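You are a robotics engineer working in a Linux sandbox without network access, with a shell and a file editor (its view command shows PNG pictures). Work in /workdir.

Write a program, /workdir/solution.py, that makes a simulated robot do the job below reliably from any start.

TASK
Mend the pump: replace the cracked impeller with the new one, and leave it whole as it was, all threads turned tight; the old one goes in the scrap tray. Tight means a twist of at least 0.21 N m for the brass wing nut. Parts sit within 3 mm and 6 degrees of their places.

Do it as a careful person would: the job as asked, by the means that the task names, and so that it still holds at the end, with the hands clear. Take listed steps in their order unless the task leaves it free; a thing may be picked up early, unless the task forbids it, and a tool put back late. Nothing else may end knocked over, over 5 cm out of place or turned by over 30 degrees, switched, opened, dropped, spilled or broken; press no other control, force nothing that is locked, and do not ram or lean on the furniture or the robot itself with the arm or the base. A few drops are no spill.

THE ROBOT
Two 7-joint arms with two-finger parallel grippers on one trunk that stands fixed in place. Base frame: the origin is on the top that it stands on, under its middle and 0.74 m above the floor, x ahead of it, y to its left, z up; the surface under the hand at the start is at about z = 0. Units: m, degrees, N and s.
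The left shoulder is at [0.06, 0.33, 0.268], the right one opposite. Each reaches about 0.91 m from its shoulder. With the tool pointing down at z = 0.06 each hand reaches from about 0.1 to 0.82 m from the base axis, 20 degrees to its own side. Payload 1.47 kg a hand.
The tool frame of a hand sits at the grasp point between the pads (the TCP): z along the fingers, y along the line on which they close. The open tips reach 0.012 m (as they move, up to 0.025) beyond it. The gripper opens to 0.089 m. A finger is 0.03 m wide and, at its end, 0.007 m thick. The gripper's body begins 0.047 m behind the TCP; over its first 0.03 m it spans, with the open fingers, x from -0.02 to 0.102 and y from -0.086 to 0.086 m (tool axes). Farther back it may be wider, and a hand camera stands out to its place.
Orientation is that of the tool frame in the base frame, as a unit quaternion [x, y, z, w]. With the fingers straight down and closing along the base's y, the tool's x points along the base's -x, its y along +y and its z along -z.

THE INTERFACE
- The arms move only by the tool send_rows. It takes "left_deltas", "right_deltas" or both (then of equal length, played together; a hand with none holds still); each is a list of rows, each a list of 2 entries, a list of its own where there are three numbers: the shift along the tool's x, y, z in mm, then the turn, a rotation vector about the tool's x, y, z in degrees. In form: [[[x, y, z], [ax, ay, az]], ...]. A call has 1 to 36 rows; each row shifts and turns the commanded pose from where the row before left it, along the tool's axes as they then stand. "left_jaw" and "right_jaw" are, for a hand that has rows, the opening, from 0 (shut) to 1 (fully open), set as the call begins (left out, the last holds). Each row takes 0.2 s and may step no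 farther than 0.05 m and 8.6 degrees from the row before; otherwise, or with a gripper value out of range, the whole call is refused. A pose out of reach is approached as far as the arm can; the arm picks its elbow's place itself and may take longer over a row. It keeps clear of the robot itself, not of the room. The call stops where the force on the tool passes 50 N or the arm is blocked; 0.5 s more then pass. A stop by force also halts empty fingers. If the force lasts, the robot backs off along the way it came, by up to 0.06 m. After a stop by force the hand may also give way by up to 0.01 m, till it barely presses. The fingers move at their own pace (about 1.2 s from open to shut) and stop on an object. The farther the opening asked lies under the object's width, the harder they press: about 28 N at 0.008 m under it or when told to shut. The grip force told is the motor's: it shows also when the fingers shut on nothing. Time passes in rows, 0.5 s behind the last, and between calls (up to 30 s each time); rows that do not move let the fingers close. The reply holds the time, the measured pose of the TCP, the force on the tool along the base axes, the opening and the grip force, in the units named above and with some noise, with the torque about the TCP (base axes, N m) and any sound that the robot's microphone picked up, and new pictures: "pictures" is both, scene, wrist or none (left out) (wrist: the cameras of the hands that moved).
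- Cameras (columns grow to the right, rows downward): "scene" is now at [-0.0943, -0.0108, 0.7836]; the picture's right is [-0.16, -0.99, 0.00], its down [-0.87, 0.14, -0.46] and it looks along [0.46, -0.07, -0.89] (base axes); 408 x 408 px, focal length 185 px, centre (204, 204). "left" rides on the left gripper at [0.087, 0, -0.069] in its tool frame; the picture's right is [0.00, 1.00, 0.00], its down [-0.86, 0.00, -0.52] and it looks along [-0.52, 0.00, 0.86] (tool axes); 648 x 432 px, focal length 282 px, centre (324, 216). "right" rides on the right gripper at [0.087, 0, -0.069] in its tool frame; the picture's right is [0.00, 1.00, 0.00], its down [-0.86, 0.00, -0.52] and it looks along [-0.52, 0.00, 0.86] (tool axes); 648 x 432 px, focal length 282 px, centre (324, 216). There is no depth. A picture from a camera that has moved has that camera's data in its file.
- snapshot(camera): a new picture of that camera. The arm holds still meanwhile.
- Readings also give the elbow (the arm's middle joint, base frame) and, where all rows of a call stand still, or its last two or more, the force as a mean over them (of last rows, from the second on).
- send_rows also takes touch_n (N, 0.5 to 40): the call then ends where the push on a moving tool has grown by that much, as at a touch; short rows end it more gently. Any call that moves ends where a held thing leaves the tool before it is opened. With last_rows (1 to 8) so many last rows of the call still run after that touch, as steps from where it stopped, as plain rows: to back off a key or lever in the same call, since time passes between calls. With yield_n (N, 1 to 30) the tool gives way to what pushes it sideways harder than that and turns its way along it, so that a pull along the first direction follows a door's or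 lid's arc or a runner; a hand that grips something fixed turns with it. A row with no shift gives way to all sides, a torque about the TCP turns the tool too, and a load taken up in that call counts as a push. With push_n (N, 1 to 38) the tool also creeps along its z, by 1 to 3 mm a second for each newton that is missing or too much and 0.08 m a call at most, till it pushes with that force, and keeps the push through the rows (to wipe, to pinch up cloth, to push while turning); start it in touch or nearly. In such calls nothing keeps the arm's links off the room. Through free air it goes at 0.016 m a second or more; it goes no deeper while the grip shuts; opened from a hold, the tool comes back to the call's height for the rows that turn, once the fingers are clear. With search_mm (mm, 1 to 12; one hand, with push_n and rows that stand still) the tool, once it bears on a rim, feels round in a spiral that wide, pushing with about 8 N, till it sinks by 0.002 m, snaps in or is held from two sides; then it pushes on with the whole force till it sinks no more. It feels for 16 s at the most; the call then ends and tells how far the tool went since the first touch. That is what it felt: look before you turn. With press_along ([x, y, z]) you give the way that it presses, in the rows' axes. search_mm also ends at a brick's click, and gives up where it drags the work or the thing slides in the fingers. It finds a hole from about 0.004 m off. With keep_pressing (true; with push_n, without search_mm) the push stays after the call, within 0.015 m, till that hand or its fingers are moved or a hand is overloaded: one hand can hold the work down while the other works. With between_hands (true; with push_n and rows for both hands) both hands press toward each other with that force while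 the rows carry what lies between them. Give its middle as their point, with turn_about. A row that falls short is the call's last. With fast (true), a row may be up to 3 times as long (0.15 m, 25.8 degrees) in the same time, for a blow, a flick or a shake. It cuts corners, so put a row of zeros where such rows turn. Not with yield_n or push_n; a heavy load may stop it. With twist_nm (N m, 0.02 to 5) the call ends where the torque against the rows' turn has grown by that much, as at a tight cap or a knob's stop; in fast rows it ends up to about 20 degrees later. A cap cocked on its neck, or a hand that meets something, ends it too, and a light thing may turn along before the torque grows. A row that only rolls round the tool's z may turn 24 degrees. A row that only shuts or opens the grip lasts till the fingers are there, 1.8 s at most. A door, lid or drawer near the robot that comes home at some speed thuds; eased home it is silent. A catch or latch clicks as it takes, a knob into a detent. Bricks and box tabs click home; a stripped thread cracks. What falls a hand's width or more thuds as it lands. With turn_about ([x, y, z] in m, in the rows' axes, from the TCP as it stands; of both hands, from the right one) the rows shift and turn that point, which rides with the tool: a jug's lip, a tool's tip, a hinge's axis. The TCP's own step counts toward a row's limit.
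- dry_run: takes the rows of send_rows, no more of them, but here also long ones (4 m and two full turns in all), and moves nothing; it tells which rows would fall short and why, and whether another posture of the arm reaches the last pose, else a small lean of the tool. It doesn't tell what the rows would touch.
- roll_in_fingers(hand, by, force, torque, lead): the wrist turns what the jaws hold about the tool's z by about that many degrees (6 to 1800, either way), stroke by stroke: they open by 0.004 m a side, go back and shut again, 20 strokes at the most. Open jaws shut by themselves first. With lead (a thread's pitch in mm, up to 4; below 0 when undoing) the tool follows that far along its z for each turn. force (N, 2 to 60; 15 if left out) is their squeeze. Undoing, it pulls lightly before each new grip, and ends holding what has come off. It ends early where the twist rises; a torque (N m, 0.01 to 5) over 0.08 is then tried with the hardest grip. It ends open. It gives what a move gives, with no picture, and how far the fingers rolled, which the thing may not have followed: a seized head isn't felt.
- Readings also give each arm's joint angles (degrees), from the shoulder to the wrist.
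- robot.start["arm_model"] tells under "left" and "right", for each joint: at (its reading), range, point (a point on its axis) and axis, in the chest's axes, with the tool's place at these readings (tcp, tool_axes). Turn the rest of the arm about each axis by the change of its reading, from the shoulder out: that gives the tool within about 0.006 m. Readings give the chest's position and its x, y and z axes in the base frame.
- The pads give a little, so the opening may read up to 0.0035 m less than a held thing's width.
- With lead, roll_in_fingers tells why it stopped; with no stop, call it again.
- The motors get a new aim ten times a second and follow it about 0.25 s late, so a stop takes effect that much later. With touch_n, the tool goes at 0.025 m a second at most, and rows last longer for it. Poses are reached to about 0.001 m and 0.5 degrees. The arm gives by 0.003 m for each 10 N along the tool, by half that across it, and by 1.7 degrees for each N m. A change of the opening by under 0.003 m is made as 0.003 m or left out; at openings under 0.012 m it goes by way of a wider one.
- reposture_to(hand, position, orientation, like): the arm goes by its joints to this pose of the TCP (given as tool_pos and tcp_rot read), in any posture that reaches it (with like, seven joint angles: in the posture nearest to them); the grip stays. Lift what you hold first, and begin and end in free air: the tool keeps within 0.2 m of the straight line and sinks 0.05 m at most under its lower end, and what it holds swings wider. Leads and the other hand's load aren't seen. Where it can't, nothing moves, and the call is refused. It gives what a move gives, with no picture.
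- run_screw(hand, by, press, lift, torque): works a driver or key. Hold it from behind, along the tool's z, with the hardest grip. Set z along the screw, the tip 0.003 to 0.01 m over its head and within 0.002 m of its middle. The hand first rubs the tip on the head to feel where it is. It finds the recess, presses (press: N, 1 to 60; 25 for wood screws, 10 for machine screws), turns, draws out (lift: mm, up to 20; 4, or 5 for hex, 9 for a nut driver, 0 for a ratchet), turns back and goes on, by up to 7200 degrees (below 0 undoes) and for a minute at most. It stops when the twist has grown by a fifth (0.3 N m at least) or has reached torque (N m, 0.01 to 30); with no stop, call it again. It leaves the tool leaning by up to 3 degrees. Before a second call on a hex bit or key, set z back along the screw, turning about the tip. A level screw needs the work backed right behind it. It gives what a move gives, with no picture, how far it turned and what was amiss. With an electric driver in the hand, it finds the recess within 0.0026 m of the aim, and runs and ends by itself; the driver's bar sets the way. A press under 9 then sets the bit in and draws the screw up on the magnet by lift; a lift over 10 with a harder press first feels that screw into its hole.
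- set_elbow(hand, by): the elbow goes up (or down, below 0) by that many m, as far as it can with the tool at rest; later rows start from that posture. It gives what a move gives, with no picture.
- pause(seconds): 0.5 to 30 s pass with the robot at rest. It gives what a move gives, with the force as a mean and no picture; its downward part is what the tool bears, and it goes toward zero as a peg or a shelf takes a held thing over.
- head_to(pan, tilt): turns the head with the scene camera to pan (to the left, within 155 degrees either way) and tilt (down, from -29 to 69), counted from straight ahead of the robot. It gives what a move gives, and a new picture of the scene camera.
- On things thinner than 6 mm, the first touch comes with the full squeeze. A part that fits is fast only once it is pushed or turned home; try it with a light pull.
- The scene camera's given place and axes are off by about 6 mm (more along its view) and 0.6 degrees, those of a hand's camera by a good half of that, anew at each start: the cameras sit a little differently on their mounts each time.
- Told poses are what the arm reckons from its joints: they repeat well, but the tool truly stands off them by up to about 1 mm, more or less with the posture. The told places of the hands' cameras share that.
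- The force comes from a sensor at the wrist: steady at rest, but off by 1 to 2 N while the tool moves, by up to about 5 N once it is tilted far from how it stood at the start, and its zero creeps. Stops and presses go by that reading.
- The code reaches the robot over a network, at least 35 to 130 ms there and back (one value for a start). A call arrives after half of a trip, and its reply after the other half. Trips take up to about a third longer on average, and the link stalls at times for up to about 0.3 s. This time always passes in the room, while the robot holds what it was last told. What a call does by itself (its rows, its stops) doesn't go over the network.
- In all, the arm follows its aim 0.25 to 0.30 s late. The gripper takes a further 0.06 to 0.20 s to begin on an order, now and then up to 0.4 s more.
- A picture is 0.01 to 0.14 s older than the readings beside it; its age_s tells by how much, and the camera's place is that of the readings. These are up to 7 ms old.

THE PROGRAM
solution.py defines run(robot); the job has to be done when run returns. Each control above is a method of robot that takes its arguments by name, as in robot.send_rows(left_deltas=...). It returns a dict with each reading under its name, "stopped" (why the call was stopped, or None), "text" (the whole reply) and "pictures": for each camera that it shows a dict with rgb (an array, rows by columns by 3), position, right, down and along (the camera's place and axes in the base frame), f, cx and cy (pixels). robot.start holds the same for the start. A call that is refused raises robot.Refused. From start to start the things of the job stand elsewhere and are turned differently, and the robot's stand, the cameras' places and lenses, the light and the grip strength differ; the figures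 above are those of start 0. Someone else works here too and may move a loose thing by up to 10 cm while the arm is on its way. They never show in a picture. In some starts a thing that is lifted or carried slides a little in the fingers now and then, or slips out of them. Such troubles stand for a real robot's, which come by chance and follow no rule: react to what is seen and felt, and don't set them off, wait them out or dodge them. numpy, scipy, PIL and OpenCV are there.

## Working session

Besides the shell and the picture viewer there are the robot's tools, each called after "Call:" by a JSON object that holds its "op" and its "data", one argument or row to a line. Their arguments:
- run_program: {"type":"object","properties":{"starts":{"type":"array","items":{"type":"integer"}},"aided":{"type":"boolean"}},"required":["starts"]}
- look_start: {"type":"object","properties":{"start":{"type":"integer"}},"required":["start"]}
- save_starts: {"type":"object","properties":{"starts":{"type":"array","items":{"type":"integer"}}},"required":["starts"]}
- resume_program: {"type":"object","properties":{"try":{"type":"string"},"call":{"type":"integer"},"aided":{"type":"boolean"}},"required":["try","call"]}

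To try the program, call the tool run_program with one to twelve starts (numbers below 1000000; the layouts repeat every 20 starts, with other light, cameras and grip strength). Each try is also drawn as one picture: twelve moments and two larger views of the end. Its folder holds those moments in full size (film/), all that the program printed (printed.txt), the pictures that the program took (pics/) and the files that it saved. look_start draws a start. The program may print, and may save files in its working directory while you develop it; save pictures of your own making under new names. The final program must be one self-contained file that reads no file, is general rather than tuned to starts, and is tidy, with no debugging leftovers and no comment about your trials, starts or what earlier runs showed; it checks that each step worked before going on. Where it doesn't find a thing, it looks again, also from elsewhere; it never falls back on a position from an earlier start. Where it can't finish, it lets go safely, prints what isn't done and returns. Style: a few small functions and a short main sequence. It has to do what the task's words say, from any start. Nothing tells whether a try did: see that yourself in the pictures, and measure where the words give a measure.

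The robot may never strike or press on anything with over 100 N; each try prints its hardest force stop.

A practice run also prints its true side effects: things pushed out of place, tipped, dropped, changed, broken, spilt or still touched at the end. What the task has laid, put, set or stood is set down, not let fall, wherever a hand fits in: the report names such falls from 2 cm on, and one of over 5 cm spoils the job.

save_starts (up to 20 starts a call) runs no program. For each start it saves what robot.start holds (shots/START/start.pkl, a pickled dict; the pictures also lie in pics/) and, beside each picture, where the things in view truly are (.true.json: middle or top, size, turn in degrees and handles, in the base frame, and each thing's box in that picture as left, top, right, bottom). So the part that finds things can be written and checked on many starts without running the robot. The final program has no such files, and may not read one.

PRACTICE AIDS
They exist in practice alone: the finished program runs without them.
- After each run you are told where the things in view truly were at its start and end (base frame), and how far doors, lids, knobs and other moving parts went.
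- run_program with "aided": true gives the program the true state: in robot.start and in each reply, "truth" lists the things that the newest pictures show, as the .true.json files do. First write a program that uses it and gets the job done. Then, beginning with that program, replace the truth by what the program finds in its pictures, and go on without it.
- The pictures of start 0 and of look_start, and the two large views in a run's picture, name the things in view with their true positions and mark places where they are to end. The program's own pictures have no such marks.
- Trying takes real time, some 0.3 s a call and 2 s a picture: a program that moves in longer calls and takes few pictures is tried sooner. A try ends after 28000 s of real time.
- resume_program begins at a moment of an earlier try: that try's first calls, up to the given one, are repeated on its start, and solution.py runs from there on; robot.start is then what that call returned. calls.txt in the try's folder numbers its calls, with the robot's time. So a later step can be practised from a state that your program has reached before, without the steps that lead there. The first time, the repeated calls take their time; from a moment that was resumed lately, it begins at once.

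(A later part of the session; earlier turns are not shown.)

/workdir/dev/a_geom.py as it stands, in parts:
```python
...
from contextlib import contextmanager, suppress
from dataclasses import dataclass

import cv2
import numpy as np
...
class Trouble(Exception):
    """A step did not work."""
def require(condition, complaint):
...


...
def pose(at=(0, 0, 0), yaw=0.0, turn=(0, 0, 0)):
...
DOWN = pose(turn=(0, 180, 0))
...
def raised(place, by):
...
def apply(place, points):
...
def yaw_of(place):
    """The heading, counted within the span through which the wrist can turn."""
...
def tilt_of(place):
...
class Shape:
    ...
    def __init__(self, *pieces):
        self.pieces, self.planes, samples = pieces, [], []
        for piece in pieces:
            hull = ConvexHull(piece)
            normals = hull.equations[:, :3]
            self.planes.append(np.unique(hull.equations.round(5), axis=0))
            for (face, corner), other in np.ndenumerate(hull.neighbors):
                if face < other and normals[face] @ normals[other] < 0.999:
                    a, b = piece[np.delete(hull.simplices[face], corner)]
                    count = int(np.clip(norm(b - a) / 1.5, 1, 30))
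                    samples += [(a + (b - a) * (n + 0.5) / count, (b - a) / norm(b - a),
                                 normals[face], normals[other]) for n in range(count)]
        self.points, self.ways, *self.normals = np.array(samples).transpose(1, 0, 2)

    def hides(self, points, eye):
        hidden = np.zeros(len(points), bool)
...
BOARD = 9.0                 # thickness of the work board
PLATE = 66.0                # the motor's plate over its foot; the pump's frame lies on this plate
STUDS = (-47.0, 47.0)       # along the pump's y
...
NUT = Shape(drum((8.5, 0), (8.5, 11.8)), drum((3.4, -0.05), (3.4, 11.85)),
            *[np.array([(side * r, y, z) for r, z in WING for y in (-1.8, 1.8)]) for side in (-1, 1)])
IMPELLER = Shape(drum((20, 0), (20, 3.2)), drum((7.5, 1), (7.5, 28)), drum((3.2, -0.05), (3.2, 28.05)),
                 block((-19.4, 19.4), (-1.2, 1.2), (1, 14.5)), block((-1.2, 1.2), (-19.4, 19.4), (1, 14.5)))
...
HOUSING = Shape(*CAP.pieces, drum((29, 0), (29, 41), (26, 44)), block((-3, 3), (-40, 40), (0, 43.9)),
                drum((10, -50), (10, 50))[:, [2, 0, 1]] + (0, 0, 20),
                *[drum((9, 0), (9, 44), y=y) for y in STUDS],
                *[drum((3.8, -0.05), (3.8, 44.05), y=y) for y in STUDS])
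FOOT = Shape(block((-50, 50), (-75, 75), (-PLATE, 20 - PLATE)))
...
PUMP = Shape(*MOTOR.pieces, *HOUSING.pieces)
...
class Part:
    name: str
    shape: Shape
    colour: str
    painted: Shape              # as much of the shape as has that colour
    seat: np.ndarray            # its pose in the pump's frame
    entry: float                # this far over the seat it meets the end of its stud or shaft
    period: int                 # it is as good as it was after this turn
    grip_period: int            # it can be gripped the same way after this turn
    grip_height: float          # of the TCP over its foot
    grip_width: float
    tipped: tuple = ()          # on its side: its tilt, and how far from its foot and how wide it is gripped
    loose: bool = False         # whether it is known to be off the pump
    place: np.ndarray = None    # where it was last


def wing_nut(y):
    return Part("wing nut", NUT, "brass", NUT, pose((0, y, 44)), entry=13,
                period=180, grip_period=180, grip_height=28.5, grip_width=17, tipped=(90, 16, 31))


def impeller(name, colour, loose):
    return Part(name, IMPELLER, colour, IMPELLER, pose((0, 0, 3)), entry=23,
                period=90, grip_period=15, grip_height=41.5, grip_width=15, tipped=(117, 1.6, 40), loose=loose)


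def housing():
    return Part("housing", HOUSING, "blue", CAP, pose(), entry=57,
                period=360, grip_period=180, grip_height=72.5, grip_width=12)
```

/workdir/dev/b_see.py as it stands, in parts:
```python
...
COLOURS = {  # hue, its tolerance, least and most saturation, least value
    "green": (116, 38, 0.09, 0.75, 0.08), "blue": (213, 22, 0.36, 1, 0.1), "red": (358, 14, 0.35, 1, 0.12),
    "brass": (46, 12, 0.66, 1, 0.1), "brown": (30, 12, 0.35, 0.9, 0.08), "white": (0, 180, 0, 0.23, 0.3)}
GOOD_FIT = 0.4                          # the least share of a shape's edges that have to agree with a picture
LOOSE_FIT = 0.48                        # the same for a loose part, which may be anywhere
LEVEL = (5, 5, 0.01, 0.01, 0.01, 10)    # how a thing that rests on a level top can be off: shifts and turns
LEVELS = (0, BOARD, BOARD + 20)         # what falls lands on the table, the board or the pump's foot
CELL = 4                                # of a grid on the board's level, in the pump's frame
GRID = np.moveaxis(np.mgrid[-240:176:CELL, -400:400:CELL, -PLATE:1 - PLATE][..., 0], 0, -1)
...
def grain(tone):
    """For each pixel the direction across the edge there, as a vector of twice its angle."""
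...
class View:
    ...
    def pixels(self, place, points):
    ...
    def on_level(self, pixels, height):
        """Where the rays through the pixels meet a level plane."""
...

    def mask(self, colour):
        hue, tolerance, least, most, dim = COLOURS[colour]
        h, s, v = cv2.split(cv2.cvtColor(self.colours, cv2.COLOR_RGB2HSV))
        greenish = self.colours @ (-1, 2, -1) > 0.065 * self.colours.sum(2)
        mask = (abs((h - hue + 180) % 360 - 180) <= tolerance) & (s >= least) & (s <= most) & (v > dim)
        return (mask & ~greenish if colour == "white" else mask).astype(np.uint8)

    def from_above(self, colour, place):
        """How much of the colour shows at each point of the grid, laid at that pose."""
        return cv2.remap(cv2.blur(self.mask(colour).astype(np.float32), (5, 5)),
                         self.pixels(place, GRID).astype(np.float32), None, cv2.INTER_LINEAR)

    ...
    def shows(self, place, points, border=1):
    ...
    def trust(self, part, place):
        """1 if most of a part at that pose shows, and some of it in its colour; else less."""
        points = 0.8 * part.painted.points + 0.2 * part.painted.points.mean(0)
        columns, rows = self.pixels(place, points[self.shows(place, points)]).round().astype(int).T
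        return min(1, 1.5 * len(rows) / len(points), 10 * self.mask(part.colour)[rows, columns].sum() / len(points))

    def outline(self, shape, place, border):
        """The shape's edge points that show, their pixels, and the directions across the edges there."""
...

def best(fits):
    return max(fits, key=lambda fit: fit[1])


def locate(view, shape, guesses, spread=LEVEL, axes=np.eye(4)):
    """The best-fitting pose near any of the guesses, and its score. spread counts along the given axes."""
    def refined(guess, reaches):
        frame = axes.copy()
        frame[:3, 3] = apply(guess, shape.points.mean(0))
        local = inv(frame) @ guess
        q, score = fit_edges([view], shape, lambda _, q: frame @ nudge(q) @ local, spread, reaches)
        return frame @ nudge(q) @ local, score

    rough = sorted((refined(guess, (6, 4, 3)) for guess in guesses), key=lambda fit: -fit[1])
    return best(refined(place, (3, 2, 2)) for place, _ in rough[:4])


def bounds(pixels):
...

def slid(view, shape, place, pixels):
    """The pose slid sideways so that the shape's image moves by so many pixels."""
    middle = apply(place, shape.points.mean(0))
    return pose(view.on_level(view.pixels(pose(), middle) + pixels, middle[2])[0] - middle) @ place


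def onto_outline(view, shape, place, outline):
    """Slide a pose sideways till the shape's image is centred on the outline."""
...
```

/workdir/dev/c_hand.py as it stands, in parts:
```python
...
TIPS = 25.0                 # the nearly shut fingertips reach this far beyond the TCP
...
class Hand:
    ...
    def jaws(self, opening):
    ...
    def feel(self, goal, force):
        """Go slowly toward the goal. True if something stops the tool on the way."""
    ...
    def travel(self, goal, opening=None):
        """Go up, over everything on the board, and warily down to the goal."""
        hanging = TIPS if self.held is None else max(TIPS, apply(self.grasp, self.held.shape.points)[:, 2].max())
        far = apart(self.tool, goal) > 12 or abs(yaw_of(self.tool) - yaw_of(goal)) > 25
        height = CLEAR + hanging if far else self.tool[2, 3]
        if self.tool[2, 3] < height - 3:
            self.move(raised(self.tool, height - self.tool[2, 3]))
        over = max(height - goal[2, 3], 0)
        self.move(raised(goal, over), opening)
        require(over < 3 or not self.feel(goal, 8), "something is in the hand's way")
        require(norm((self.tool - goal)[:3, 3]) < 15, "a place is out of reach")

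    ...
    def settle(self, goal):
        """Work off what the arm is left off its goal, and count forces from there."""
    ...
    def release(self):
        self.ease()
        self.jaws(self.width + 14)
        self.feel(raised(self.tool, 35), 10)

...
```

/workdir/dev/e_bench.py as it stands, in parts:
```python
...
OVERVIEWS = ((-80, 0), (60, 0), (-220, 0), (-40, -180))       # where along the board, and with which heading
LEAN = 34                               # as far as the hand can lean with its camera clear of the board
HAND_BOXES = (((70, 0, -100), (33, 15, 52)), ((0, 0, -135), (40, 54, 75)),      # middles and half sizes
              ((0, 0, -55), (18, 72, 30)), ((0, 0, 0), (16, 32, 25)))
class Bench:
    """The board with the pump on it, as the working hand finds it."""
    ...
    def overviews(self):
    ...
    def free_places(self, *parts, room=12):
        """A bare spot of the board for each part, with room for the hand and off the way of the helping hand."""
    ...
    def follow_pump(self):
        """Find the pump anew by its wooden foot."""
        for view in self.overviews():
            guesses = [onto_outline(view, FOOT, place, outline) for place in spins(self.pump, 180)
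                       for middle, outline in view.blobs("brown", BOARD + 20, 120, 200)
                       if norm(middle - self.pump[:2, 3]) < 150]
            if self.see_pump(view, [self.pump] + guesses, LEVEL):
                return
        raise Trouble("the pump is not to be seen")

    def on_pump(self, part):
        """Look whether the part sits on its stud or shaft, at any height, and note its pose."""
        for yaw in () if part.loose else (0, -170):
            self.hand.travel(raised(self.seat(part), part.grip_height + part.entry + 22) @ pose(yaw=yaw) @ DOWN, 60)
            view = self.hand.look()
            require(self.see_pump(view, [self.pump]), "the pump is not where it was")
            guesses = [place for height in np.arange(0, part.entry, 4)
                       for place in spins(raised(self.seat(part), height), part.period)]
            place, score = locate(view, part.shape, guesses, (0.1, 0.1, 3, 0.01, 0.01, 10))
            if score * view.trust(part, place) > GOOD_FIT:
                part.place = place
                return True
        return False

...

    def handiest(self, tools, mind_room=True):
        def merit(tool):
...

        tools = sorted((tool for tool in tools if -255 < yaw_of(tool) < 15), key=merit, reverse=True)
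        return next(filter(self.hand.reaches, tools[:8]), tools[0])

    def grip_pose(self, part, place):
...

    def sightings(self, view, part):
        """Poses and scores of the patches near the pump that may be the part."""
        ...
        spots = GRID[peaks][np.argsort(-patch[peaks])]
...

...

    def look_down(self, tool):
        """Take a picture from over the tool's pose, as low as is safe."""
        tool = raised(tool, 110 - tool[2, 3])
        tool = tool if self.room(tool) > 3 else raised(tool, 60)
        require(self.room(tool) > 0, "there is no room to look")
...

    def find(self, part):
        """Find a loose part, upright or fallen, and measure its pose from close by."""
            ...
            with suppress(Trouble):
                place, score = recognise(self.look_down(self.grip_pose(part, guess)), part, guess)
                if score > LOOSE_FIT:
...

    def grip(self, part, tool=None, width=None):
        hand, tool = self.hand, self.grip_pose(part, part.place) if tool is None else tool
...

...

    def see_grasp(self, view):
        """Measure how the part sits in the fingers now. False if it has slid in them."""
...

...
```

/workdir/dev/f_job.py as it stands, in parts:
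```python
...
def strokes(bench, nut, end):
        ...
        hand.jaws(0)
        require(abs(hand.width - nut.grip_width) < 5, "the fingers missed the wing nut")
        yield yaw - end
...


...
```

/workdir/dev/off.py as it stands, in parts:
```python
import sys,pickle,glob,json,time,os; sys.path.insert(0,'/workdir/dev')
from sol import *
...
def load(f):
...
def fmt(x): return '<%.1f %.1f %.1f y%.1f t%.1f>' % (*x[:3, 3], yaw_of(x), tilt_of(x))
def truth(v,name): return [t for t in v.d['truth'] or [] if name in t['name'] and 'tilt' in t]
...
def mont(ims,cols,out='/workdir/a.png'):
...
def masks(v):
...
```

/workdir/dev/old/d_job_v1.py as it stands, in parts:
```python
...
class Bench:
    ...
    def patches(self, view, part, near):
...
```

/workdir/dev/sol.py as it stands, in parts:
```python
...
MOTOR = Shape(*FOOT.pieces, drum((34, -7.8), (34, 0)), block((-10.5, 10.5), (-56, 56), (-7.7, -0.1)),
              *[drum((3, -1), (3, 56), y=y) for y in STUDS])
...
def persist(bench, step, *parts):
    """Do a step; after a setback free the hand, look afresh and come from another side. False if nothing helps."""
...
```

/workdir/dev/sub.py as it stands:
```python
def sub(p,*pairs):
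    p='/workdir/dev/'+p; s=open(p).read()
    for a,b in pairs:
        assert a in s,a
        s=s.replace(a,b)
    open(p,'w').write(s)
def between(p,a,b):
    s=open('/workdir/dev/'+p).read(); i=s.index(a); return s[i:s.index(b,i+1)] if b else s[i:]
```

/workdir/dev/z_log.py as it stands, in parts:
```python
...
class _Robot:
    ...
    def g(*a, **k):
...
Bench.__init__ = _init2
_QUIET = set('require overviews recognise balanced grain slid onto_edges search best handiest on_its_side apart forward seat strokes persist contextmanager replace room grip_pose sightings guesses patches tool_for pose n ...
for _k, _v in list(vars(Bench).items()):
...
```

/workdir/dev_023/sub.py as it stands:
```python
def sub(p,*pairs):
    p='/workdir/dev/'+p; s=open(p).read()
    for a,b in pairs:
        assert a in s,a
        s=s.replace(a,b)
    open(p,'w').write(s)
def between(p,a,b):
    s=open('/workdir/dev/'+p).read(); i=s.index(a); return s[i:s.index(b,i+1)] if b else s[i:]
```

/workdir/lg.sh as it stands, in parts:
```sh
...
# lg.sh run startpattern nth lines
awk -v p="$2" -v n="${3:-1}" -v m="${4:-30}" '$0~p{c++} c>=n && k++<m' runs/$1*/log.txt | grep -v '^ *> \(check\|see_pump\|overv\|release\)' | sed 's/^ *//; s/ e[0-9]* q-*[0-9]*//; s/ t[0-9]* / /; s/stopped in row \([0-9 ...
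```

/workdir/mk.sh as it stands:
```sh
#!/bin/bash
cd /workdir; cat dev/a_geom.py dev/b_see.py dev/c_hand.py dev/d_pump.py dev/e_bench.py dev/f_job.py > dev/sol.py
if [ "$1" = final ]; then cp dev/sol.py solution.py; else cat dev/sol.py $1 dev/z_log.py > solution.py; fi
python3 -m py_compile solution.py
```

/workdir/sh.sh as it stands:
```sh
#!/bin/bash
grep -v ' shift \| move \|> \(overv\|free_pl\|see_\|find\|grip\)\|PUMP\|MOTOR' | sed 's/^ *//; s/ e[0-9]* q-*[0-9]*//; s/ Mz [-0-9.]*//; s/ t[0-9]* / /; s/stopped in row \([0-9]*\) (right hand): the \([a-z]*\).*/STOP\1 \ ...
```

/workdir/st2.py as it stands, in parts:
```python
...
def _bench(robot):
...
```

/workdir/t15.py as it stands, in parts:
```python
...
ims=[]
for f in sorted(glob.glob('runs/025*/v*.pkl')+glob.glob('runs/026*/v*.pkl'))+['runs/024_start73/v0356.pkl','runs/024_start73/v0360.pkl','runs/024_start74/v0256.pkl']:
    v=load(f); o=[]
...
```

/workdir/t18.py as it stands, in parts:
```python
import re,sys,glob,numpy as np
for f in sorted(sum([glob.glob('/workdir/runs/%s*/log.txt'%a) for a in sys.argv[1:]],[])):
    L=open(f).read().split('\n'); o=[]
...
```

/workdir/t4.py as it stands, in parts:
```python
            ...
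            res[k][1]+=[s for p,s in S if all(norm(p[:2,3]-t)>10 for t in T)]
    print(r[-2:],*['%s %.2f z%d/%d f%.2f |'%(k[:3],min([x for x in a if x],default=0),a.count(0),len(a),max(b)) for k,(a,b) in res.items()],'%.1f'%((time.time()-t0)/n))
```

```bash
cd /workdir && cat > e1.py <<'E'
import sys; sys.path.insert(0,'dev')
from sub import *
sub('a_geom.py',
('from dataclasses import dataclass\n','from dataclasses import dataclass\nfrom itertools import product\n'),
('''np.array(samples).transpose(1, 0, 2)
''','''np.array(samples).transpose(1, 0, 2)
        self.middle = self.points.mean(0)
'''),
('''    painted: Shape              # as much of the shape as has that colour
''',''),
(between('a_geom.py','    grip_width: float','    loose: bool'),
'''    rests: tuple                # the (tilt, roll) at which it can lie when it has tipped over
    rods: tuple                 # where it is then gripped: poses with z along something round
    lean: float = 34            # how far the hand can then lean with its camera clear of the board
'''),
(between('a_geom.py','def wing_nut',''),
'''def wing_nut(y):
    return Part("wing nut", NUT, "brass", pose((0, y, 44)), entry=13, period=180, grip_period=180, grip_height=28.5,
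                rests=((90, 66), (90, 90), (90, 114), (127, 90), (57, 0)), rods=(pose((0, 0, 15)),))


def impeller(name, colour, loose):
    return Part(name, IMPELLER, colour, pose((0, 0, 3)), entry=23, period=90, grip_period=15, grip_height=41.5,
                rests=((117, 20), (117, 45), (117, 70), (180, 0)), rods=(pose((0, 0, 1.6)),), loose=loose)


def housing():
    ears = tuple(pose((0, y, 22)) for y in STUDS)
    spouts = tuple(pose((x, 0, 20), turn=(0, 90, 0)) for x in (-46, 46))
    return Part("housing", HOUSING, "white", pose(), entry=57, period=360, grip_period=180, grip_height=72.5,
                rests=((92, 45), (92, -45), (129, 31), (129, -31), (135, 0), (161, 90), (180, 0)),
                rods=ears + spouts, lean=50)
'''))
sub('b_see.py',
('0.8 * part.painted.points + 0.2 * part.painted.points.mean(0)','0.8 * part.shape.points + 0.2 * part.shape.middle'),
('apply(guess, shape.points.mean(0))','apply(guess, shape.middle)'),
('''LEVELS = (0,''','''ASKEW = (5, 5, 0.3, 3, 3, 10)           # the same for one that has fallen
LEVELS = (0,'''),
(between('b_see.py','def slid(',''),
'''def slid(view, shape, place, pixel):
    """The pose slid sideways till the shape's middle shows at the pixel."""
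    middle = apply(place, shape.middle)
    return pose(view.on_level(pixel, middle[2])[0] - middle) @ place


def onto_edges(view, shape, place, reach=24):
    """Slide a pose by up to so many pixels to where the picture's edges run most like the shape's; with a score."""
    _, spots, across = view.outline(shape, place, reach + 1)
    shifts = np.mgrid[-reach:reach + 1:2, -reach:reach + 1:2].reshape(2, -1).T
    columns, rows = (spots[::2, None] + shifts).round().astype(int).T
    x, y = across[::2].T
    scores = (view.grain[rows, columns] * np.c_[x * x - y * y, 2 * x * y]).sum((1, 2)) / np.sqrt(len(x) + 1)
    return slid(view, shape, place, view.pixels(place, shape.middle) + shifts[scores.argmax()]), scores.max()


def search(view, part, guesses, spread):
    """The best-fitting pose of a loose part, from rough guesses, and its score."""
    place, score = locate(view, part.shape, leading((onto_edges(view, part.shape, at) for at in guesses), 24), spread)
    return place, score * view.trust(part, place)


def spins(place, period):
    """The pose turned in steps to either side, by a quarter turn at most."""
    return [place @ pose(yaw=yaw) for yaw in range(-90, 90, 15) if -period <= 2 * yaw < period]


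def as_guessed(view, part, guess):
    return search(view, part, spins(guess, part.period), LEVEL if tilt_of(guess) < 0.5 else ASKEW)


def as_fallen(view, part, guess):
    """Try every way in which the part can have come to rest where the guess shows."""
    turns = [pose(yaw=yaw, turn=(0, tilt, 0)) @ pose(yaw=roll)
             for (tilt, roll), yaw in product(part.rests, range(0, 360, 15))] + spins(pose(), part.period)
    places = [raised(turn, level - apply(turn, part.shape.points)[:, 2].min()) for turn in turns for level in LEVELS]
    pixel = view.pixels(guess, part.shape.middle)
    return search(view, part, [slid(view, part.shape, place, pixel) for place in places], ASKEW)


def recognise(view, part, guess):
    """The pose of a loose part that shows at about the guess, and its score."""
    place, score = as_guessed(view, part, guess)
    if score > LOOSE_FIT + 0.1:
        return place, score
    other, rival = as_fallen(view, part, guess)
    return (other, rival) if rival > score + 0.07 else (place, score)
'''),
('''def best(fits):
    return max(fits, key=lambda fit: fit[1])
''','''def best(fits):
    return max(fits, key=lambda fit: fit[1])


def leading(fits, count, least=-np.inf):
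    """The poses of the best few of the (pose, score) pairs."""
    return [place for place, score in sorted(fits, key=lambda fit: -fit[1])[:count] if score > least]
'''),
('''    rough = sorted((refined(guess, (6, 4, 3)) for guess in guesses), key=lambda fit: -fit[1])
    return best(refined(place, (3, 2, 2)) for place, _ in rough[:4])''',
'''    return best(refined(place, (3, 2, 2)) for place in leading((refined(guess, (6, 4, 3)) for guess in guesses), 4))'''))
sub('c_hand.py',
('''        hanging = TIPS if self.held is None else max(TIPS, apply(self.grasp, self.held.shape.points)[:, 2].max())
''','''        load = apply(self.grasp, self.held.shape.points) if self.held else np.zeros((1, 3))
        hanging = max(TIPS, -(load @ self.tool[2, :3]).min(), -(load @ goal[2, :3]).min())
'''),
('self.feel(raised(self.tool, 35), 10)','self.feel(self.tool @ pose((0, 0, -35)), 10)'))
sub('e_bench.py',
('''LEAN = 34                               # as far as the hand can lean with its camera clear of the board
''',''),
('''            guesses = [onto_outline(view, FOOT, place, outline) for place in spins(self.pump, 180)''',
 '''            guesses = [slid(view, FOOT, place, bounds(outline).mean(0)) for place in spins(self.pump, 180)'''),
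('view.trust(part, place) > GOOD_FIT:','view.trust(part, place) > 0.3:'),
(between('e_bench.py','    def handiest(','        tools = sorted('),
'''    def handiest(self, tools, mind_room=True, lean=0):
        """The pose in reach that has most room and is nearest to the wanted heading and lean."""
        def merit(tool):
            room = min(self.room(tool), 12) if mind_room else 12
            awkward = abs(yaw_of(tool) - mind_room * self.heading) / 50 + abs(tilt_of(tool @ DOWN) - lean) / 3
            return room - 20 * (room < 1) - awkward

'''),
(between('e_bench.py','    def sightings(','    def look_down('),
'''    def patches(self, view, part):
        """Upright poses for the part wherever a patch of its colour and size shows round the pump."""
        middle, size = part.shape.middle, part.shape.points[:, :2].std() / CELL
        cover = view.from_above(part.colour, self.pump @ pose(middle))
        patch = cv2.GaussianBlur(cover, (0, 0), size) - cv2.GaussianBlur(cover, (0, 0), 2 * size)
        peaks = (patch > 0.05) & (patch == cv2.dilate(patch, np.ones((9, 9))))
        off_board = cv2.GaussianBlur(view.from_above("green", self.pump), (0, 0), 3 * size) < 0.3
        spots = (GRID - off_board[..., None] * (0, 0, BOARD))[peaks][np.argsort(-patch[peaks])]
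        hidden = PUMP.hides(spots + middle, (inv(self.pump) @ view.camera)[:3, 3])
        return [self.pump @ pose(spot) for spot in spots[~hidden][:8]]

    def guesses(self, part):
        """Where to look for a loose part: where it was left, then wherever something like it shows."""
        if part.place is not None and part.place[2, 3] < PLATE:
            yield pose(part.place[:3, 3], yaw_of(part.place))
        for view in self.overviews():
            for fit in (as_guessed, as_fallen):
                yield from leading((fit(view, part, spot) for spot in self.patches(view, part)), 2, GOOD_FIT)

'''),
(between('e_bench.py','    def grip(','    def see_grasp('),
'''    def grip(self, part, tool=None):
        hand, tool = self.hand, self.grip_pose(part, part.place) if tool is None else tool
        points = apply(inv(tool) @ part.place, part.shape.points)
        width = np.ptp(points[(abs(points) < (15, 25, TIPS)).all(1), 1])
        hand.travel(tool @ pose((0, 0, -25)), width + 14)
        require(not hand.feel(tool, 8), "something is in the hand's way")
        hand.settle(tool)
        hand.jaws(0)
        require(abs(hand.width - width) < 4, f"the fingers missed the {part.name}")
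        hand.held, hand.grasp = part, inv(hand.tool) @ part.place

    def grip_tipped(self, part):
        """Grip a tipped part by its highest rod, with the hand leaning toward its top."""
        rod = max((part.place @ rod for rod in part.rods), key=lambda rod: rod[2, 3])
        rod[2, 3] = max(rod[2, 3], apply(part.place, part.shape.points)[:, 2].min() + 8.5)
        x, y = part.place[:2, 2] + 0.003 * (rod - part.place)[:2, 3]
        tools = []
        for lean, flip in product((0, part.lean / 2, part.lean), (0, 180)):
            slant = pose(rod[:3, 3], np.degrees(np.arctan2(y, x)), (0, lean, 0))
            roll = np.degrees(np.arctan2(*(inv(slant) @ rod)[1::-1, 2]))
            tools.append(slant @ pose((0 if part.shape is HOUSING else -11, 0, TIPS - 6), roll + flip) @ DOWN)
        self.grip(part, self.handiest(tools, lean=part.lean))

    def stand_up(self, part):
        """Turn a tipped part as far upright as the hand can lean, set it on its toe and let it settle."""
        hand, (spot,) = self.hand, self.free_places(part, room=35)
        self.grip_tipped(part)
        tilt = max(tilt_of(part.place) - tilt_of(hand.tool @ DOWN) - part.lean, 22)
        axis = np.cross(part.place[2, :3], (0, 0, 1))
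        tipped = pose(turn=tilt * axis / norm(axis))
        toe = part.shape.points[apply(tipped, part.shape.points)[:, 2].argmin()]
        tool = pose((*toe[:2], 0)) @ tipped @ pose(-toe) @ inv(hand.grasp)
        tool = self.handiest([spot @ pose(yaw=yaw) @ tool for yaw in range(0, 360, 90)])
        hand.travel(raised(tool, 20))
        require(hand.feel(raised(tool, -12), 3), f"nothing bears the {part.name}")
        hand.release()
        part.place = spot

    def pick_up(self, part):
        for _ in range(4):
            self.find(part)
            if tilt_of(part.place) < 30:
                return self.grip(part)
            self.stand_up(part)
        raise Trouble(f"the {part.name} lies on its side")

'''))
sub('f_job.py',('abs(hand.width - nut.grip_width) < 5','12 < hand.width < 22'))
sub('z_log.py',("'require overviews","'require leading as_guessed as_fallen overviews"))
E
python3 e1.py && ./mk.sh && cat > t20.py <<'E'
import sys; sys.path.insert(0,'/workdir/dev')
from off import *
P={'nut':wing_nut(0),'new':impeller('new','white',1),'cracked':impeller('c','brown',1),'housing':housing()}
for k,p in P.items():
    o=[]
    for lean in (0,12,24):
        for yaw in (0,p.grip_period*3):
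            tool=raised(pose(),p.grip_height-TIPS)@pose((0,0,lean/4),yaw,(0,lean,0))@raised(DOWN,TIPS)
            pts=apply(inv(tool),p.shape.points); o.append(np.ptp(pts[(abs(pts)<(15,25,TIPS)).all(1),1]))
    print(k,np.array(o))
for r in sorted(sum([glob.glob('/workdir/runs/%s*'%a) for a in sys.argv[1:]],[])):
    res={k:[[],[0]] for k in P}; t0=time.time(); n=0
    for f in sorted(glob.glob(r+'/v*.pkl'))[:60]:
        d=pickle.load(open(f,'rb'))
        if d['by']!='overview' or d['held'] or n>5: continue
        v=load(f); b=Bench.__new__(Bench); b.pump=d['pump']; n+=1
        for k,p in P.items():
            T=[np.array(t['centre'][:2])*1000 for t in truth(v,k) if t['centre'][2]<0.045]
            S=[as_guessed(v,p,s) for s in b.patches(v,p)]
            res[k][0]+=[max([s for p,s in S if norm(p[:2,3]-t)<10],default=0) for t in T]
            res[k][1]+=[s for p,s in S if all(norm(p[:2,3]-t)>10 for t in T)]
            for pl,s in S:
                if k!='cracked' and pl[2,3]<5 and any(norm(pl[:2,3]-t)<12 for t in T): print('level',f,k,fmt(pl))
    print(r[-2:],*['%s %.2f z%d/%d f%.2f |'%(k[:3],min([x for x in a if x],default=0),a.count(0),len(a),max(b)) for k,(a,b) in res.items()],'%.1f'%((time.time()-t0)/n))
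E
python3 t20.py 024_start7[3-8] 023_start6[37] 018_start36
```

```text
nut [17. 17. 17. 17. 17. 17.]
new [15. 15. 15. 15. 15. 15.]
cracked [15. 15. 15. 15. 15. 15.]
housing [11.8 11.8 11.8 11.8 11.8 11.8]
36 nut 0.57 z0/7 f0.60 | new 0.65 z0/5 f0.44 | cra 0.59 z0/3 f0.31 | hou 0.68 z0/2 f0.38 | 3.5
63 nut 0.70 z0/9 f0.55 | new 0.72 z0/6 f0.30 | cra 0.68 z0/3 f0.20 | hou 0.70 z0/3 f0.41 | 3.8
67 nut 0.69 z0/7 f0.59 | new 0.58 z0/5 f0.42 | cra 0.63 z0/3 f0.32 | hou 0.60 z0/2 f0.40 | 4.8
73 nut 0.64 z0/9 f0.62 | new 0.63 z0/5 f0.31 | cra 0.57 z0/3 f0.25 | hou 0.62 z0/3 f0.39 | 3.6
74 nut 0.78 z0/9 f0.59 | new 0.77 z1/6 f0.46 | cra 0.00 z0/0 f0.34 | hou 0.23 z0/3 f0.47 | 3.7
75 nut 0.62 z4/7 f0.62 | new 0.63 z0/5 f0.42 | cra 0.64 z0/3 f0.23 | hou 0.00 z2/2 f0.36 | 3.0
76 nut 0.64 z0/9 f0.58 | new 0.77 z0/5 f0.44 | cra 0.71 z0/3 f0.19 | hou 0.74 z0/3 f0.43 | 3.7
77 nut 0.61 z0/9 f0.59 | new 0.62 z0/6 f0.39 | cra 0.00 z3/3 f0.63 | hou 0.63 z0/3 f0.28 | 3.4
78 nut 0.73 z0/9 f0.62 | new 0.73 z0/5 f0.43 | cra 0.67 z0/3 f0.33 | hou 0.73 z0/3 f0.43 | 3.2
```

```bash
cd /workdir && cat > t13.py <<'E'
import sys; sys.path.insert(0,'/workdir/dev')
from off import *
P={'nut':wing_nut(0),'new':impeller('new','white',1),'cracked':impeller('c','brown',1),'housing':housing()}
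ims=[]
def add(v): ims.extend([cv2.resize(a,None,fx=.75,fy=.75,interpolation=cv2.INTER_AREA) for a in (v.rgb.astype(np.uint8),masks(v))])
for r,k in (('024_start75','housing'),('024_start74','new')):
    for f in sorted(glob.glob('runs/'+r+'/v*.pkl'))[:60]:
        d=pickle.load(open(f,'rb'))
        if d['by']!='overview' or d['held']: continue
        v=load(f); b=Bench.__new__(Bench); b.pump=d['pump']
        G=b.patches(v,P[k]); S=[as_guessed(v,P[k],s) for s in G]
        miss=[t for t in [np.array(t['centre'][:2])*1000 for t in truth(v,k) if t['centre'][2]<0.045] if not any(norm(p[:2,3]-t)<10 and s>0 for p,s in S)]
        if miss: add(v); print(f,miss,fmt(b.pump),[fmt(g) for g in G if norm(g[:2,3]-miss[0])<60]); break
mont(ims,2)
E
python3 t13.py
```

```text
runs/024_start75/v0291.pkl [array([273.,  30.])] <345.2 130.3 75.0 y-0.0 t0.0> ['<289.1 -13.6 9.0 y-0.0 t0.0>']
runs/024_start74/v0252.pkl [array([ 270., -177.])] <345.6 79.1 75.0 y-0.1 t0.0> []
```

View /workdir/a.png

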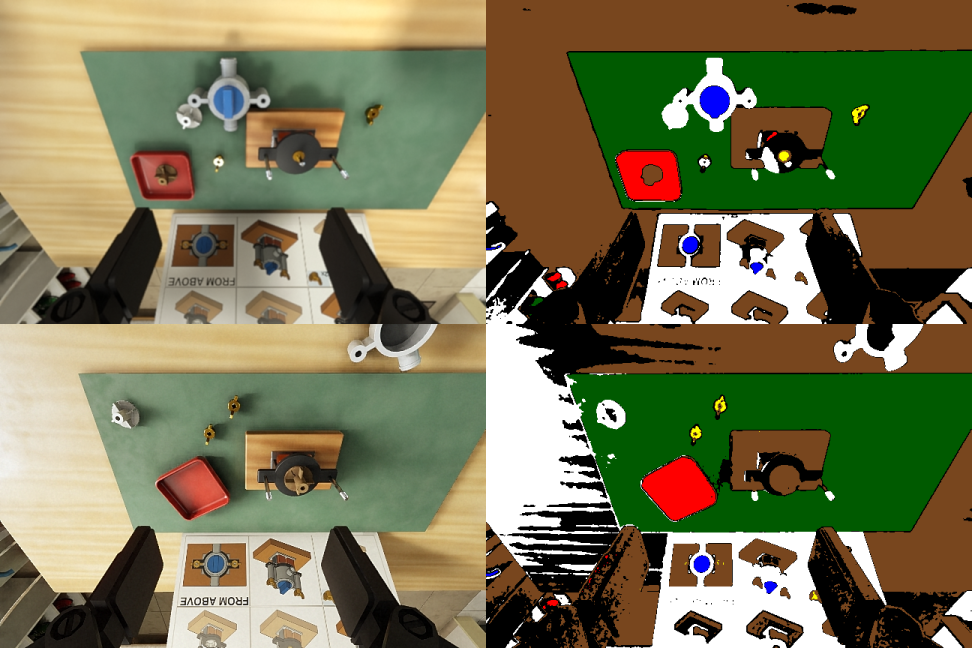

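```bash
cd /workdir && cat > e1.py <<'E'
import sys; sys.path.insert(0,'dev')
from sub import *
sub('b_see.py',
(between('b_see.py','    def mask(','    def from_above('),
'''    def mask(self, colours):
        """The pixels that have any of the named colours."""
        h, s, v = cv2.split(cv2.cvtColor(self.colours, cv2.COLOR_RGB2HSV))
        greenish, mask = self.colours @ (-1, 2, -1) > 0.065 * self.colours.sum(2), np.zeros(h.shape, np.uint8)
        for colour in colours.split():
            hue, tolerance, least, most, dim = COLOURS[colour]
            like = (abs((h - hue + 180) % 360 - 180) <= tolerance) & (s >= least) & (s <= most) & (v > dim)
            mask |= like & ~greenish if colour == "white" else like
        return mask

'''))
sub('a_geom.py',('HOUSING, "white",','HOUSING, "white blue",'))
sub('e_bench.py',('view.from_above("green", self.pump), (0, 0), 3 * size','view.from_above("green red", self.pump), (0, 0), 3 * size'),
('[np.argsort(-patch[peaks])]','[np.argsort((patch * (off_board - 2))[peaks])]'))
E
python3 e1.py && ./mk.sh && python3 t20.py 024_start7[3-8] 023_start6[37] | tail -8; grep -n '> scrap_impeller' runs/027_start8[0-4]/log.txt | head; (python3 st2.py 024_start74:250; cat <<'E'
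def run(robot):
    bench = _bench(robot); part = housing(); part.loose = True
    print(persist(bench, Bench.pick_up, part))
E
) > dev/x7.py && ./mk.sh dev/x7.py
```

```text
63 nut 0.70 z0/9 f0.55 | new 0.72 z0/6 f0.35 | cra 0.70 z0/3 f0.23 | hou 0.70 z0/3 f0.41 | 3.5
67 nut 0.69 z0/7 f0.59 | new 0.58 z0/5 f0.42 | cra 0.67 z0/3 f0.32 | hou 0.60 z0/2 f0.40 | 4.6
73 nut 0.64 z0/9 f0.62 | new 0.63 z0/5 f0.31 | cra 0.60 z0/3 f0.25 | hou 0.62 z0/3 f0.39 | 3.7
74 nut 0.78 z0/9 f0.59 | new 0.77 z1/6 f0.46 | cra 0.00 z0/0 f0.33 | hou 0.23 z0/3 f0.47 | 3.7
75 nut 0.62 z4/7 f0.62 | new 0.63 z0/5 f0.42 | cra 0.68 z0/3 f0.23 | hou 0.62 z0/2 f0.36 | 3.0
76 nut 0.64 z0/9 f0.58 | new 0.77 z0/5 f0.44 | cra 0.76 z0/3 f0.19 | hou 0.74 z0/3 f0.43 | 3.7
77 nut 0.61 z0/9 f0.59 | new 0.62 z0/6 f0.39 | cra 0.58 z0/3 f0.35 | hou 0.63 z0/3 f0.33 | 3.3
78 nut 0.73 z0/9 f0.62 | new 0.73 z0/5 f0.43 | cra 0.70 z0/3 f0.33 | hou 0.73 z0/3 f0.43 | 3.2
runs/027_start80/log.txt:303:> scrap_impeller #236 . cracked impeller
runs/027_start81/log.txt:314:> scrap_impeller #247 . cracked impeller
runs/027_start82/log.txt:316:> scrap_impeller #249 . cracked impeller
runs/027_start83/log.txt:321:> scrap_impeller #254 . cracked impeller
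runs/027_start84/log.txt:309:> scrap_impeller #242 . cracked impeller
```

Call:
{"op": "resume_program", "data": {
  "try": "024_start74",
  "call": 250,
  "aided": true
}}

```text
start 74: the program ran to its end; ended at 946 s after 166 calls; force stops 0; side effects: none; picture: runs/028_start74/film.png
truly, at the start (base frame, m): new impeller middle [0.27, -0.177, 0.023], turned -156.0 degrees; pump housing middle [0.345, 0.08, 0.106], turned -90.0 degrees; brass wing nut middle [0.345, 0.127, 0.129], turned -90.0 degrees; brass wing nut middle [0.345, 0.033, 0.129], turned -90.0 degrees; scrap tray top [0.4, -0.087, 0.013], turned 28.0 degrees; pump motor middle [0.345, 0.08, 0.071], turned -90.0 degrees; green work board middle [0.365, 0.08, 0.005], turned -90.0 degrees; scrap tray middle [0.4, -0.087, 0.02], turned 28.0 degrees; drain pump leaflet middle [0.615, 0.08, 0.133], turned -90.0 degrees
truly, at the end (base frame, m): new impeller middle [0.27, -0.177, 0.023], turned -156.0 degrees; pump housing middle [0.162, 0.185, 0.031], turned -56.0 degrees; brass wing nut middle [0.298, -0.052, 0.02], turned -16.0 degrees; brass wing nut middle [0.257, -0.012, 0.02], turned -16.0 degrees; cracked impeller middle [0.325, 0.061, 0.092], turned -84.0 degrees; scrap tray top [0.4, -0.087, 0.013], turned 28.0 degrees; pump motor middle [0.325, 0.061, 0.071], turned -73.0 degrees; scrap tray middle [0.4, -0.087, 0.02], turned 28.0 degrees; green work board middle [0.365, 0.08, 0.005], turned -90.0 degrees; yellow t-shirt middle [0.324, 0.614, 0.032], its own corners (two of the hem, then the upper outer ends) [[0.235, 0.606, 0.002], [0.309, 0.619, 0.001], [0.368, 0.516, 0.001], [0.265, 0.69, 0.001]], the middle of its top edge [0.411, 0.591, 0.002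], 22% lying open; drain pump leaflet middle [0.615, 0.08, 0.133], turned -90.0 degrees
Setback: the housing is not to be seen
Setback: a place is out of reach
Setback: the housing is not to be seen
Setback: a place is out of reach
Setback: a place is out of reach
Setback: a place is out of reach
Setback: a place is out of reach
False
```

```bash
cd /workdir && cat runs/028_start74/log.txt | sed 's/^ *//; s/ e[0-9]* q-*[0-9]*//; s/ t[0-9]* / /; s/ Mz [-0-9.]*//; s/right hand would fall short: row [0-9, ]*//; s/right hand out of reach, approached as far as the arm can: row [0-9, ]*//; s/= locate //' | grep -v 'PUMP\|see_pump\|> overview\|patches\|0\.[0-3][0-9])$' | cut -c1-135 | head -84
```

```text
> pick_up #0 . housing
> find #0 . housing
#1 move <285.4 0.2 275.3 y-0.2 t0.3> F -0.2 -0.2 0.5 w88.8 g0
LOOK v0002 new impeller [270, -177, 23] y-156 t0; pump housing [162, 185, 31] y-56 t160; brass wing nut [298, -52, 20] y-16 t0; brass w
['HOUSING'] 12 <557.2 -62.6 9.0 y-0.2 t0.0> -> (<557.4 -60.5 9.0 y-17.4 t0.0>, 0.42)
dry every row is in reach
> look_down #3 . <557.4 -60.5 81.5 y-17.4 t180.0>
!! look_down Trouble('there is no room to look')
['HOUSING'] 24 <507.7 93.0 53.4 y-230.7 t129.0> -> (<523.9 100.9 63.6 y-148.7 t132.9>, 0.50)
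['HOUSING'] 24 <531.8 -52.5 82.4 y-200.7 t129.0> -> (<560.8 -60.0 55.4 y-196.7 t135.4>, 0.59)
['HOUSING'] 24 <492.0 211.6 72.7 y-43.0 t92.0> -> (<537.0 219.0 56.7 y-171.4 t135.7>, 0.96)
['HOUSING'] 24 <213.3 183.7 43.7 y-178.0 t92.0> -> (<168.8 177.2 59.8 y34.1 t159.8>, 0.76)
dry every row is in reach
> look_down #4 . <533.9 -56.2 88.9 y-16.7 t67.1>
!! look_down Trouble('there is no room to look')
dry (row 11: the arm is stretched; short by 0.016 m and 8.0 degrees; no clear posture reaches the last p
dry (row 11: the arm is stretched; short by 0.01 m and 6.0 degrees; no clear posture reaches the
dry (row 11: the arm would meet the robot's body; short by 0.013 m and 8.0 degrees; no clear
> look_down #7 . <171.7 191.2 80.3 y-145.9 t31.0>
!! look_down Trouble('there is no room to look')
#8 move <285.1 139.3 274.1 y0.2 t0.3> F 0.2 -0.5 0.6 w88.8 g0
LOOK v0009 
['HOUSING'] 12 <539.6 109.8 9.0 y-15.2 t0.0> -> (<553.0 96.5 9.0 y24.0 t0.0>, 0.42)
['HOUSING'] 12 <169.6 179.4 9.0 y29.8 t0.0> -> (<167.4 180.4 9.0 y32.6 t0.0>, 0.47)
dry every row is in reach
> look_down #10 . <552.9 96.5 81.5 y-156.0 t180.0>
!! look_down Trouble('there is no room to look')
['HOUSING'] 24 <568.7 88.8 56.5 y-210.0 t135.0> -> (<559.9 104.2 42.6 y90.0 t89.4>, 0.63)
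['HOUSING'] 24 <553.0 -39.6 43.7 y77.0 t92.0> -> (<555.6 3.0 48.5 y-115.1 t81.9>, 0.81)
['HOUSING'] 24 <522.7 226.4 65.5 y-180.0 t135.0> -> (<555.3 192.7 43.7 y-261.9 t92.3>, 0.51)
['HOUSING'] 24 <374.9 -240.8 56.5 y-270.0 t135.0> -> (<359.7 -209.5 86.3 y-269.2 t137.8>, 0.40)
['HOUSING'] 24 <213.2 212.2 43.7 y-182.0 t92.0> -> (<168.7 176.9 59.8 y33.8 t160.3>, 0.75)
['HOUSING'] 24 <478.7 -128.0 65.5 y-240.0 t135.0> -> (<466.0 -68.8 53.4 y-44.4 t129.1>, 0.54)
dry (row 7: the arm is stretched; short by 0.015 m and 4.0 degrees; no clear posture reaches the last pose from here)
dry (row 7: the arm is stretched; short by 0.013 m and 3.0 degrees; no clear posture reaches the last pose from here)
dry (row 7: the arm is stretched; short by 0.024 m and 7.0 degrees; no clear posture reaches the last pose from here)
> look_down #13 . <552.2 132.9 97.4 y-90.0 t106.9>
!! look_down Trouble('there is no room to look')
dry (row 7: the arm is stretched; short by 0.008 m and 5.0 degrees; no clear posture reache
dry (row 7: the arm is stretched; short by 0.006 m and 5.0 degrees; no clear postur
dry (row 12: the arm would meet the robot's body; short by 0.009 m and 7.0 degrees; no clear pos
> look_down #16 . <171.6 190.5 80.1 y-146.2 t30.4>
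!! look_down Trouble('there is no room to look')
#17 move <286.6 -141.6 275.6 y0.2 t0.3> F 0.1 -0.4 0.4 w88.8 g0
LOOK v0018 
['HOUSING'] 12 <566.3 -55.9 9.0 y14.8 t0.0> -> (<557.4 -56.5 9.0 y-1.4 t0.0>, 0.46)
dry every row is in reach
> look_down #19 . <557.4 -56.5 81.5 y-1.4 t180.0>
!! look_down Trouble('there is no room to look')
['HOUSING'] 24 <554.3 -67.3 62.4 y-200.7 t129.0> -> (<552.6 -67.8 64.3 y-201.7 t135.4>, 0.61)
['HOUSING'] 24 <504.9 135.5 82.4 y-159.3 t129.0> -> (<524.7 157.4 63.5 y-162.0 t132.6>, 0.49)
['HOUSING'] 24 <525.8 189.9 62.4 y-159.3 t129.0> -> (<505.7 154.7 83.6 y-150.5 t132.7>, 0.56)
['HOUSING'] 24 <234.2 -170.9 43.7 y43.0 t92.0> -> (<212.4 -184.1 70.8 y-3.6 t87.6>, 0.51)
['HOUSING'] 24 <213.6 108.6 43.7 y-182.0 t92.0> -> (<213.4 101.1 52.5 y-182.9 t91.6>, 0.55)
dry every row is in reach
> look_down #20 . <526.0 -62.8 97.5 y-21.7 t66.3>
!! look_down Trouble('there is no room to look')
dry every row is in reach
> look_down #21 . <487.3 154.5 114.2 y-150.5 t47.3>
!! look_down Trouble('there is no room to look')
#22 move <285.8 39.9 274.8 y-180.1 t0.3> F 0.2 -0.4 0.5 w88.8 g0
LOOK v0023 
['HOUSING'] 12 <156.4 188.6 -0.0 y29.8 t0.0> -> (<161.0 188.0 -0.0 y44.3 t0.0>, 0.40)
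['HOUSING'] 24 <169.4 178.1 59.9 y30.0 t161.0> -> (<169.8 176.6 59.6 y34.5 t160.1>, 0.79)
['HOUSING'] 24 <300.8 -196.2 53.4 y69.3 t129.0> -> (<285.2 -193.2 54.7 y88.7 t128.9>, 0.53)
dry (row 10: the arm is stretched; short by 0.016 m and 9.0 degrees; no clear posture reaches the last pose from here)
dry (row 10: the arm is stretched; short by 0.012 m and 7.0 degrees; no clear posture reaches the last pose from
dry (row 10: the arm would meet the robot's body; short by 0.004 m and 3.0 degrees; no clear posture reaches
> look_down #26 . <172.6 190.5 80.0 y-145.5 t30.8>
!! look_down Trouble('there is no room to look')
dry every row is in reach
> look_down #27 . <285.4 -173.7 86.5 y-91.3 t51.1>
#28 move <285.8 -142.8 191.2 y-6.7 t110.6> F -1.5 -2.5 -0.2 w60.1 g0 the right wrist leant on something, up to 40 N stops so far: 1 sto
!! look_down Trouble('stopped in row 17 (right hand): the arm was blocked (hand on something outside); the commanded pose is now the me
!! find Trouble('the housing is not to be seen')
!! pick_up Trouble('the housing is not to be seen')
> free_hand #28 .
#29 jaws <285.8 -142.8 191.2 y-6.7 t110.6> F -1.7 -2.6 -0.1 w74.0 g0 stops so far: 1
#30 feel <285.9 -109.6 178.7 y-6.7 t110.6> F -1.7 -2.7 -0.2 w74.0 g0 the right wrist leant on something, up to 19 N stops so far: 1
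> follow_pump #30 .
#31 move <287.0 -0.8 274.6 y-0.1 t0.2> F 0.1 -0.5 0.2 w88.8 g0 the right wrist leant on something, up to 6 N stops so far: 1
LOOK v0032 
['MOTOR'] 13 <345.7 79.4 75.0 y-0.2 t0.0> -> (<345.3 79.4 75.0 y-0.1 t0.0>, 0.73)
> pick_up #32 . housing
```

```bash
cd /workdir && cat > e1.py <<'E'
import sys; sys.path.insert(0,'dev')
from sub import *
sub('e_bench.py',
('''    def look_down(self, tool):
        """Take a picture from over the tool's pose, as low as is safe."""
        tool = raised(tool, 110 - tool[2, 3])
''','''    def look_at(self, part, guess):
        """Take a picture from over a part, as low as is safe."""
        points = apply(guess, part.shape.points)
        tool = self.grip_pose(part, pose((*points.mean(0)[:2], BOARD), yaw_of(guess)))
        tool = raised(tool, max(110, points[:, 2].max() + 40) - tool[2, 3])
'''),
('self.look_down(self.grip_pose(part, guess))','self.look_at(part, guess)'),
('np.ones((9, 9))))\n','np.ones((9, 9)))) & (GRID[..., 0] < 150)\n'),
('''        tools = sorted((tool for tool in tools if -255 < yaw_of(tool) < 15), key=merit, reverse=True)
        return next(filter(self.hand.reaches, tools[:8]), tools[0])
''','''        tools = [tool for tool in tools if -255 < yaw_of(tool) < 15 and tilt_of(tool @ DOWN) < 55]
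        tool = next(filter(self.hand.reaches, sorted(tools, key=merit, reverse=True)[:12]), None)
        require(tool is not None, "a place is out of reach")
        return tool
'''))
E
python3 e1.py && ./mk.sh dev/x7.py; cat > fl.sh <<'E'
#!/bin/bash
cat runs/$1*/log.txt | sed 's/^ *//; s/ e[0-9]* q-*[0-9]*//; s/ t[0-9]* / /; s/ Mz [-0-9.]*//; s/right hand would fall short: row [0-9, ]*//; s/right hand out of reach, approached as far as the arm can: row [0-9, ]*//; s/= locate //; s/ <[^>]*> -> / /; s/stopped in row \([0-9]*\) (right hand): the \([a-z]*\).*/STOP\1 \2/; s/; no clear.*//; s/brass wing //g' | grep -v "PUMP\|MOTOR\|see_pump\|> overview\|patches\|0\.[0-3][0-9])$\|^dry every\|> free_pl\|> find\|^LOOK v[0-9]* $\| shift \| move .*g[0-9]*$" | cut -c1-125
E
chmod +x fl.sh
```

```text
(no output)
```

Call:
{"op": "resume_program", "data": {
  "try": "024_start74",
  "call": 250,
  "aided": true
}}

```text
start 74: the program ran to its end; ended at 456 s after 25 calls; force stops 0; side effects: none; picture: runs/029_start74/film.png
truly, at the start (base frame, m): new impeller middle [0.27, -0.177, 0.023], turned -156.0 degrees; pump housing middle [0.345, 0.08, 0.106], turned -90.0 degrees; brass wing nut middle [0.345, 0.127, 0.129], turned -90.0 degrees; brass wing nut middle [0.345, 0.033, 0.129], turned -90.0 degrees; scrap tray top [0.4, -0.087, 0.013], turned 28.0 degrees; pump motor middle [0.345, 0.08, 0.071], turned -90.0 degrees; green work board middle [0.365, 0.08, 0.005], turned -90.0 degrees; scrap tray middle [0.4, -0.087, 0.02], turned 28.0 degrees; drain pump leaflet middle [0.615, 0.08, 0.133], turned -90.0 degrees
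truly, at the end (base frame, m): new impeller middle [0.27, -0.177, 0.023], turned -156.0 degrees; pump housing middle [0.162, 0.185, 0.031], turned -56.0 degrees; brass wing nut middle [0.298, -0.052, 0.02], turned -16.0 degrees; brass wing nut middle [0.257, -0.012, 0.02], turned -16.0 degrees; cracked impeller middle [0.345, 0.08, 0.092], turned -90.0 degrees; scrap tray top [0.4, -0.087, 0.013], turned 28.0 degrees; pump motor middle [0.345, 0.08, 0.071], turned -90.0 degrees; green work board middle [0.365, 0.08, 0.005], turned -90.0 degrees; yellow t-shirt middle [0.324, 0.614, 0.032], its own corners (two of the hem, then the upper outer ends) [[0.235, 0.606, 0.002], [0.309, 0.619, 0.001], [0.368, 0.516, 0.001], [0.265, 0.69, 0.001]], the middle of its top edge [0.411, 0.591, 0.002], 22% lying open; scrap tray middle [0.4, -0.087, 0.02], turned 28.0 degrees
Setback: a place is out of reach
Setback: a place is out of reach
Setback: a place is out of reach
Setback: a place is out of reach
Setback: a place is out of reach
Setback: a place is out of reach
Setback: a place is out of reach
False
```

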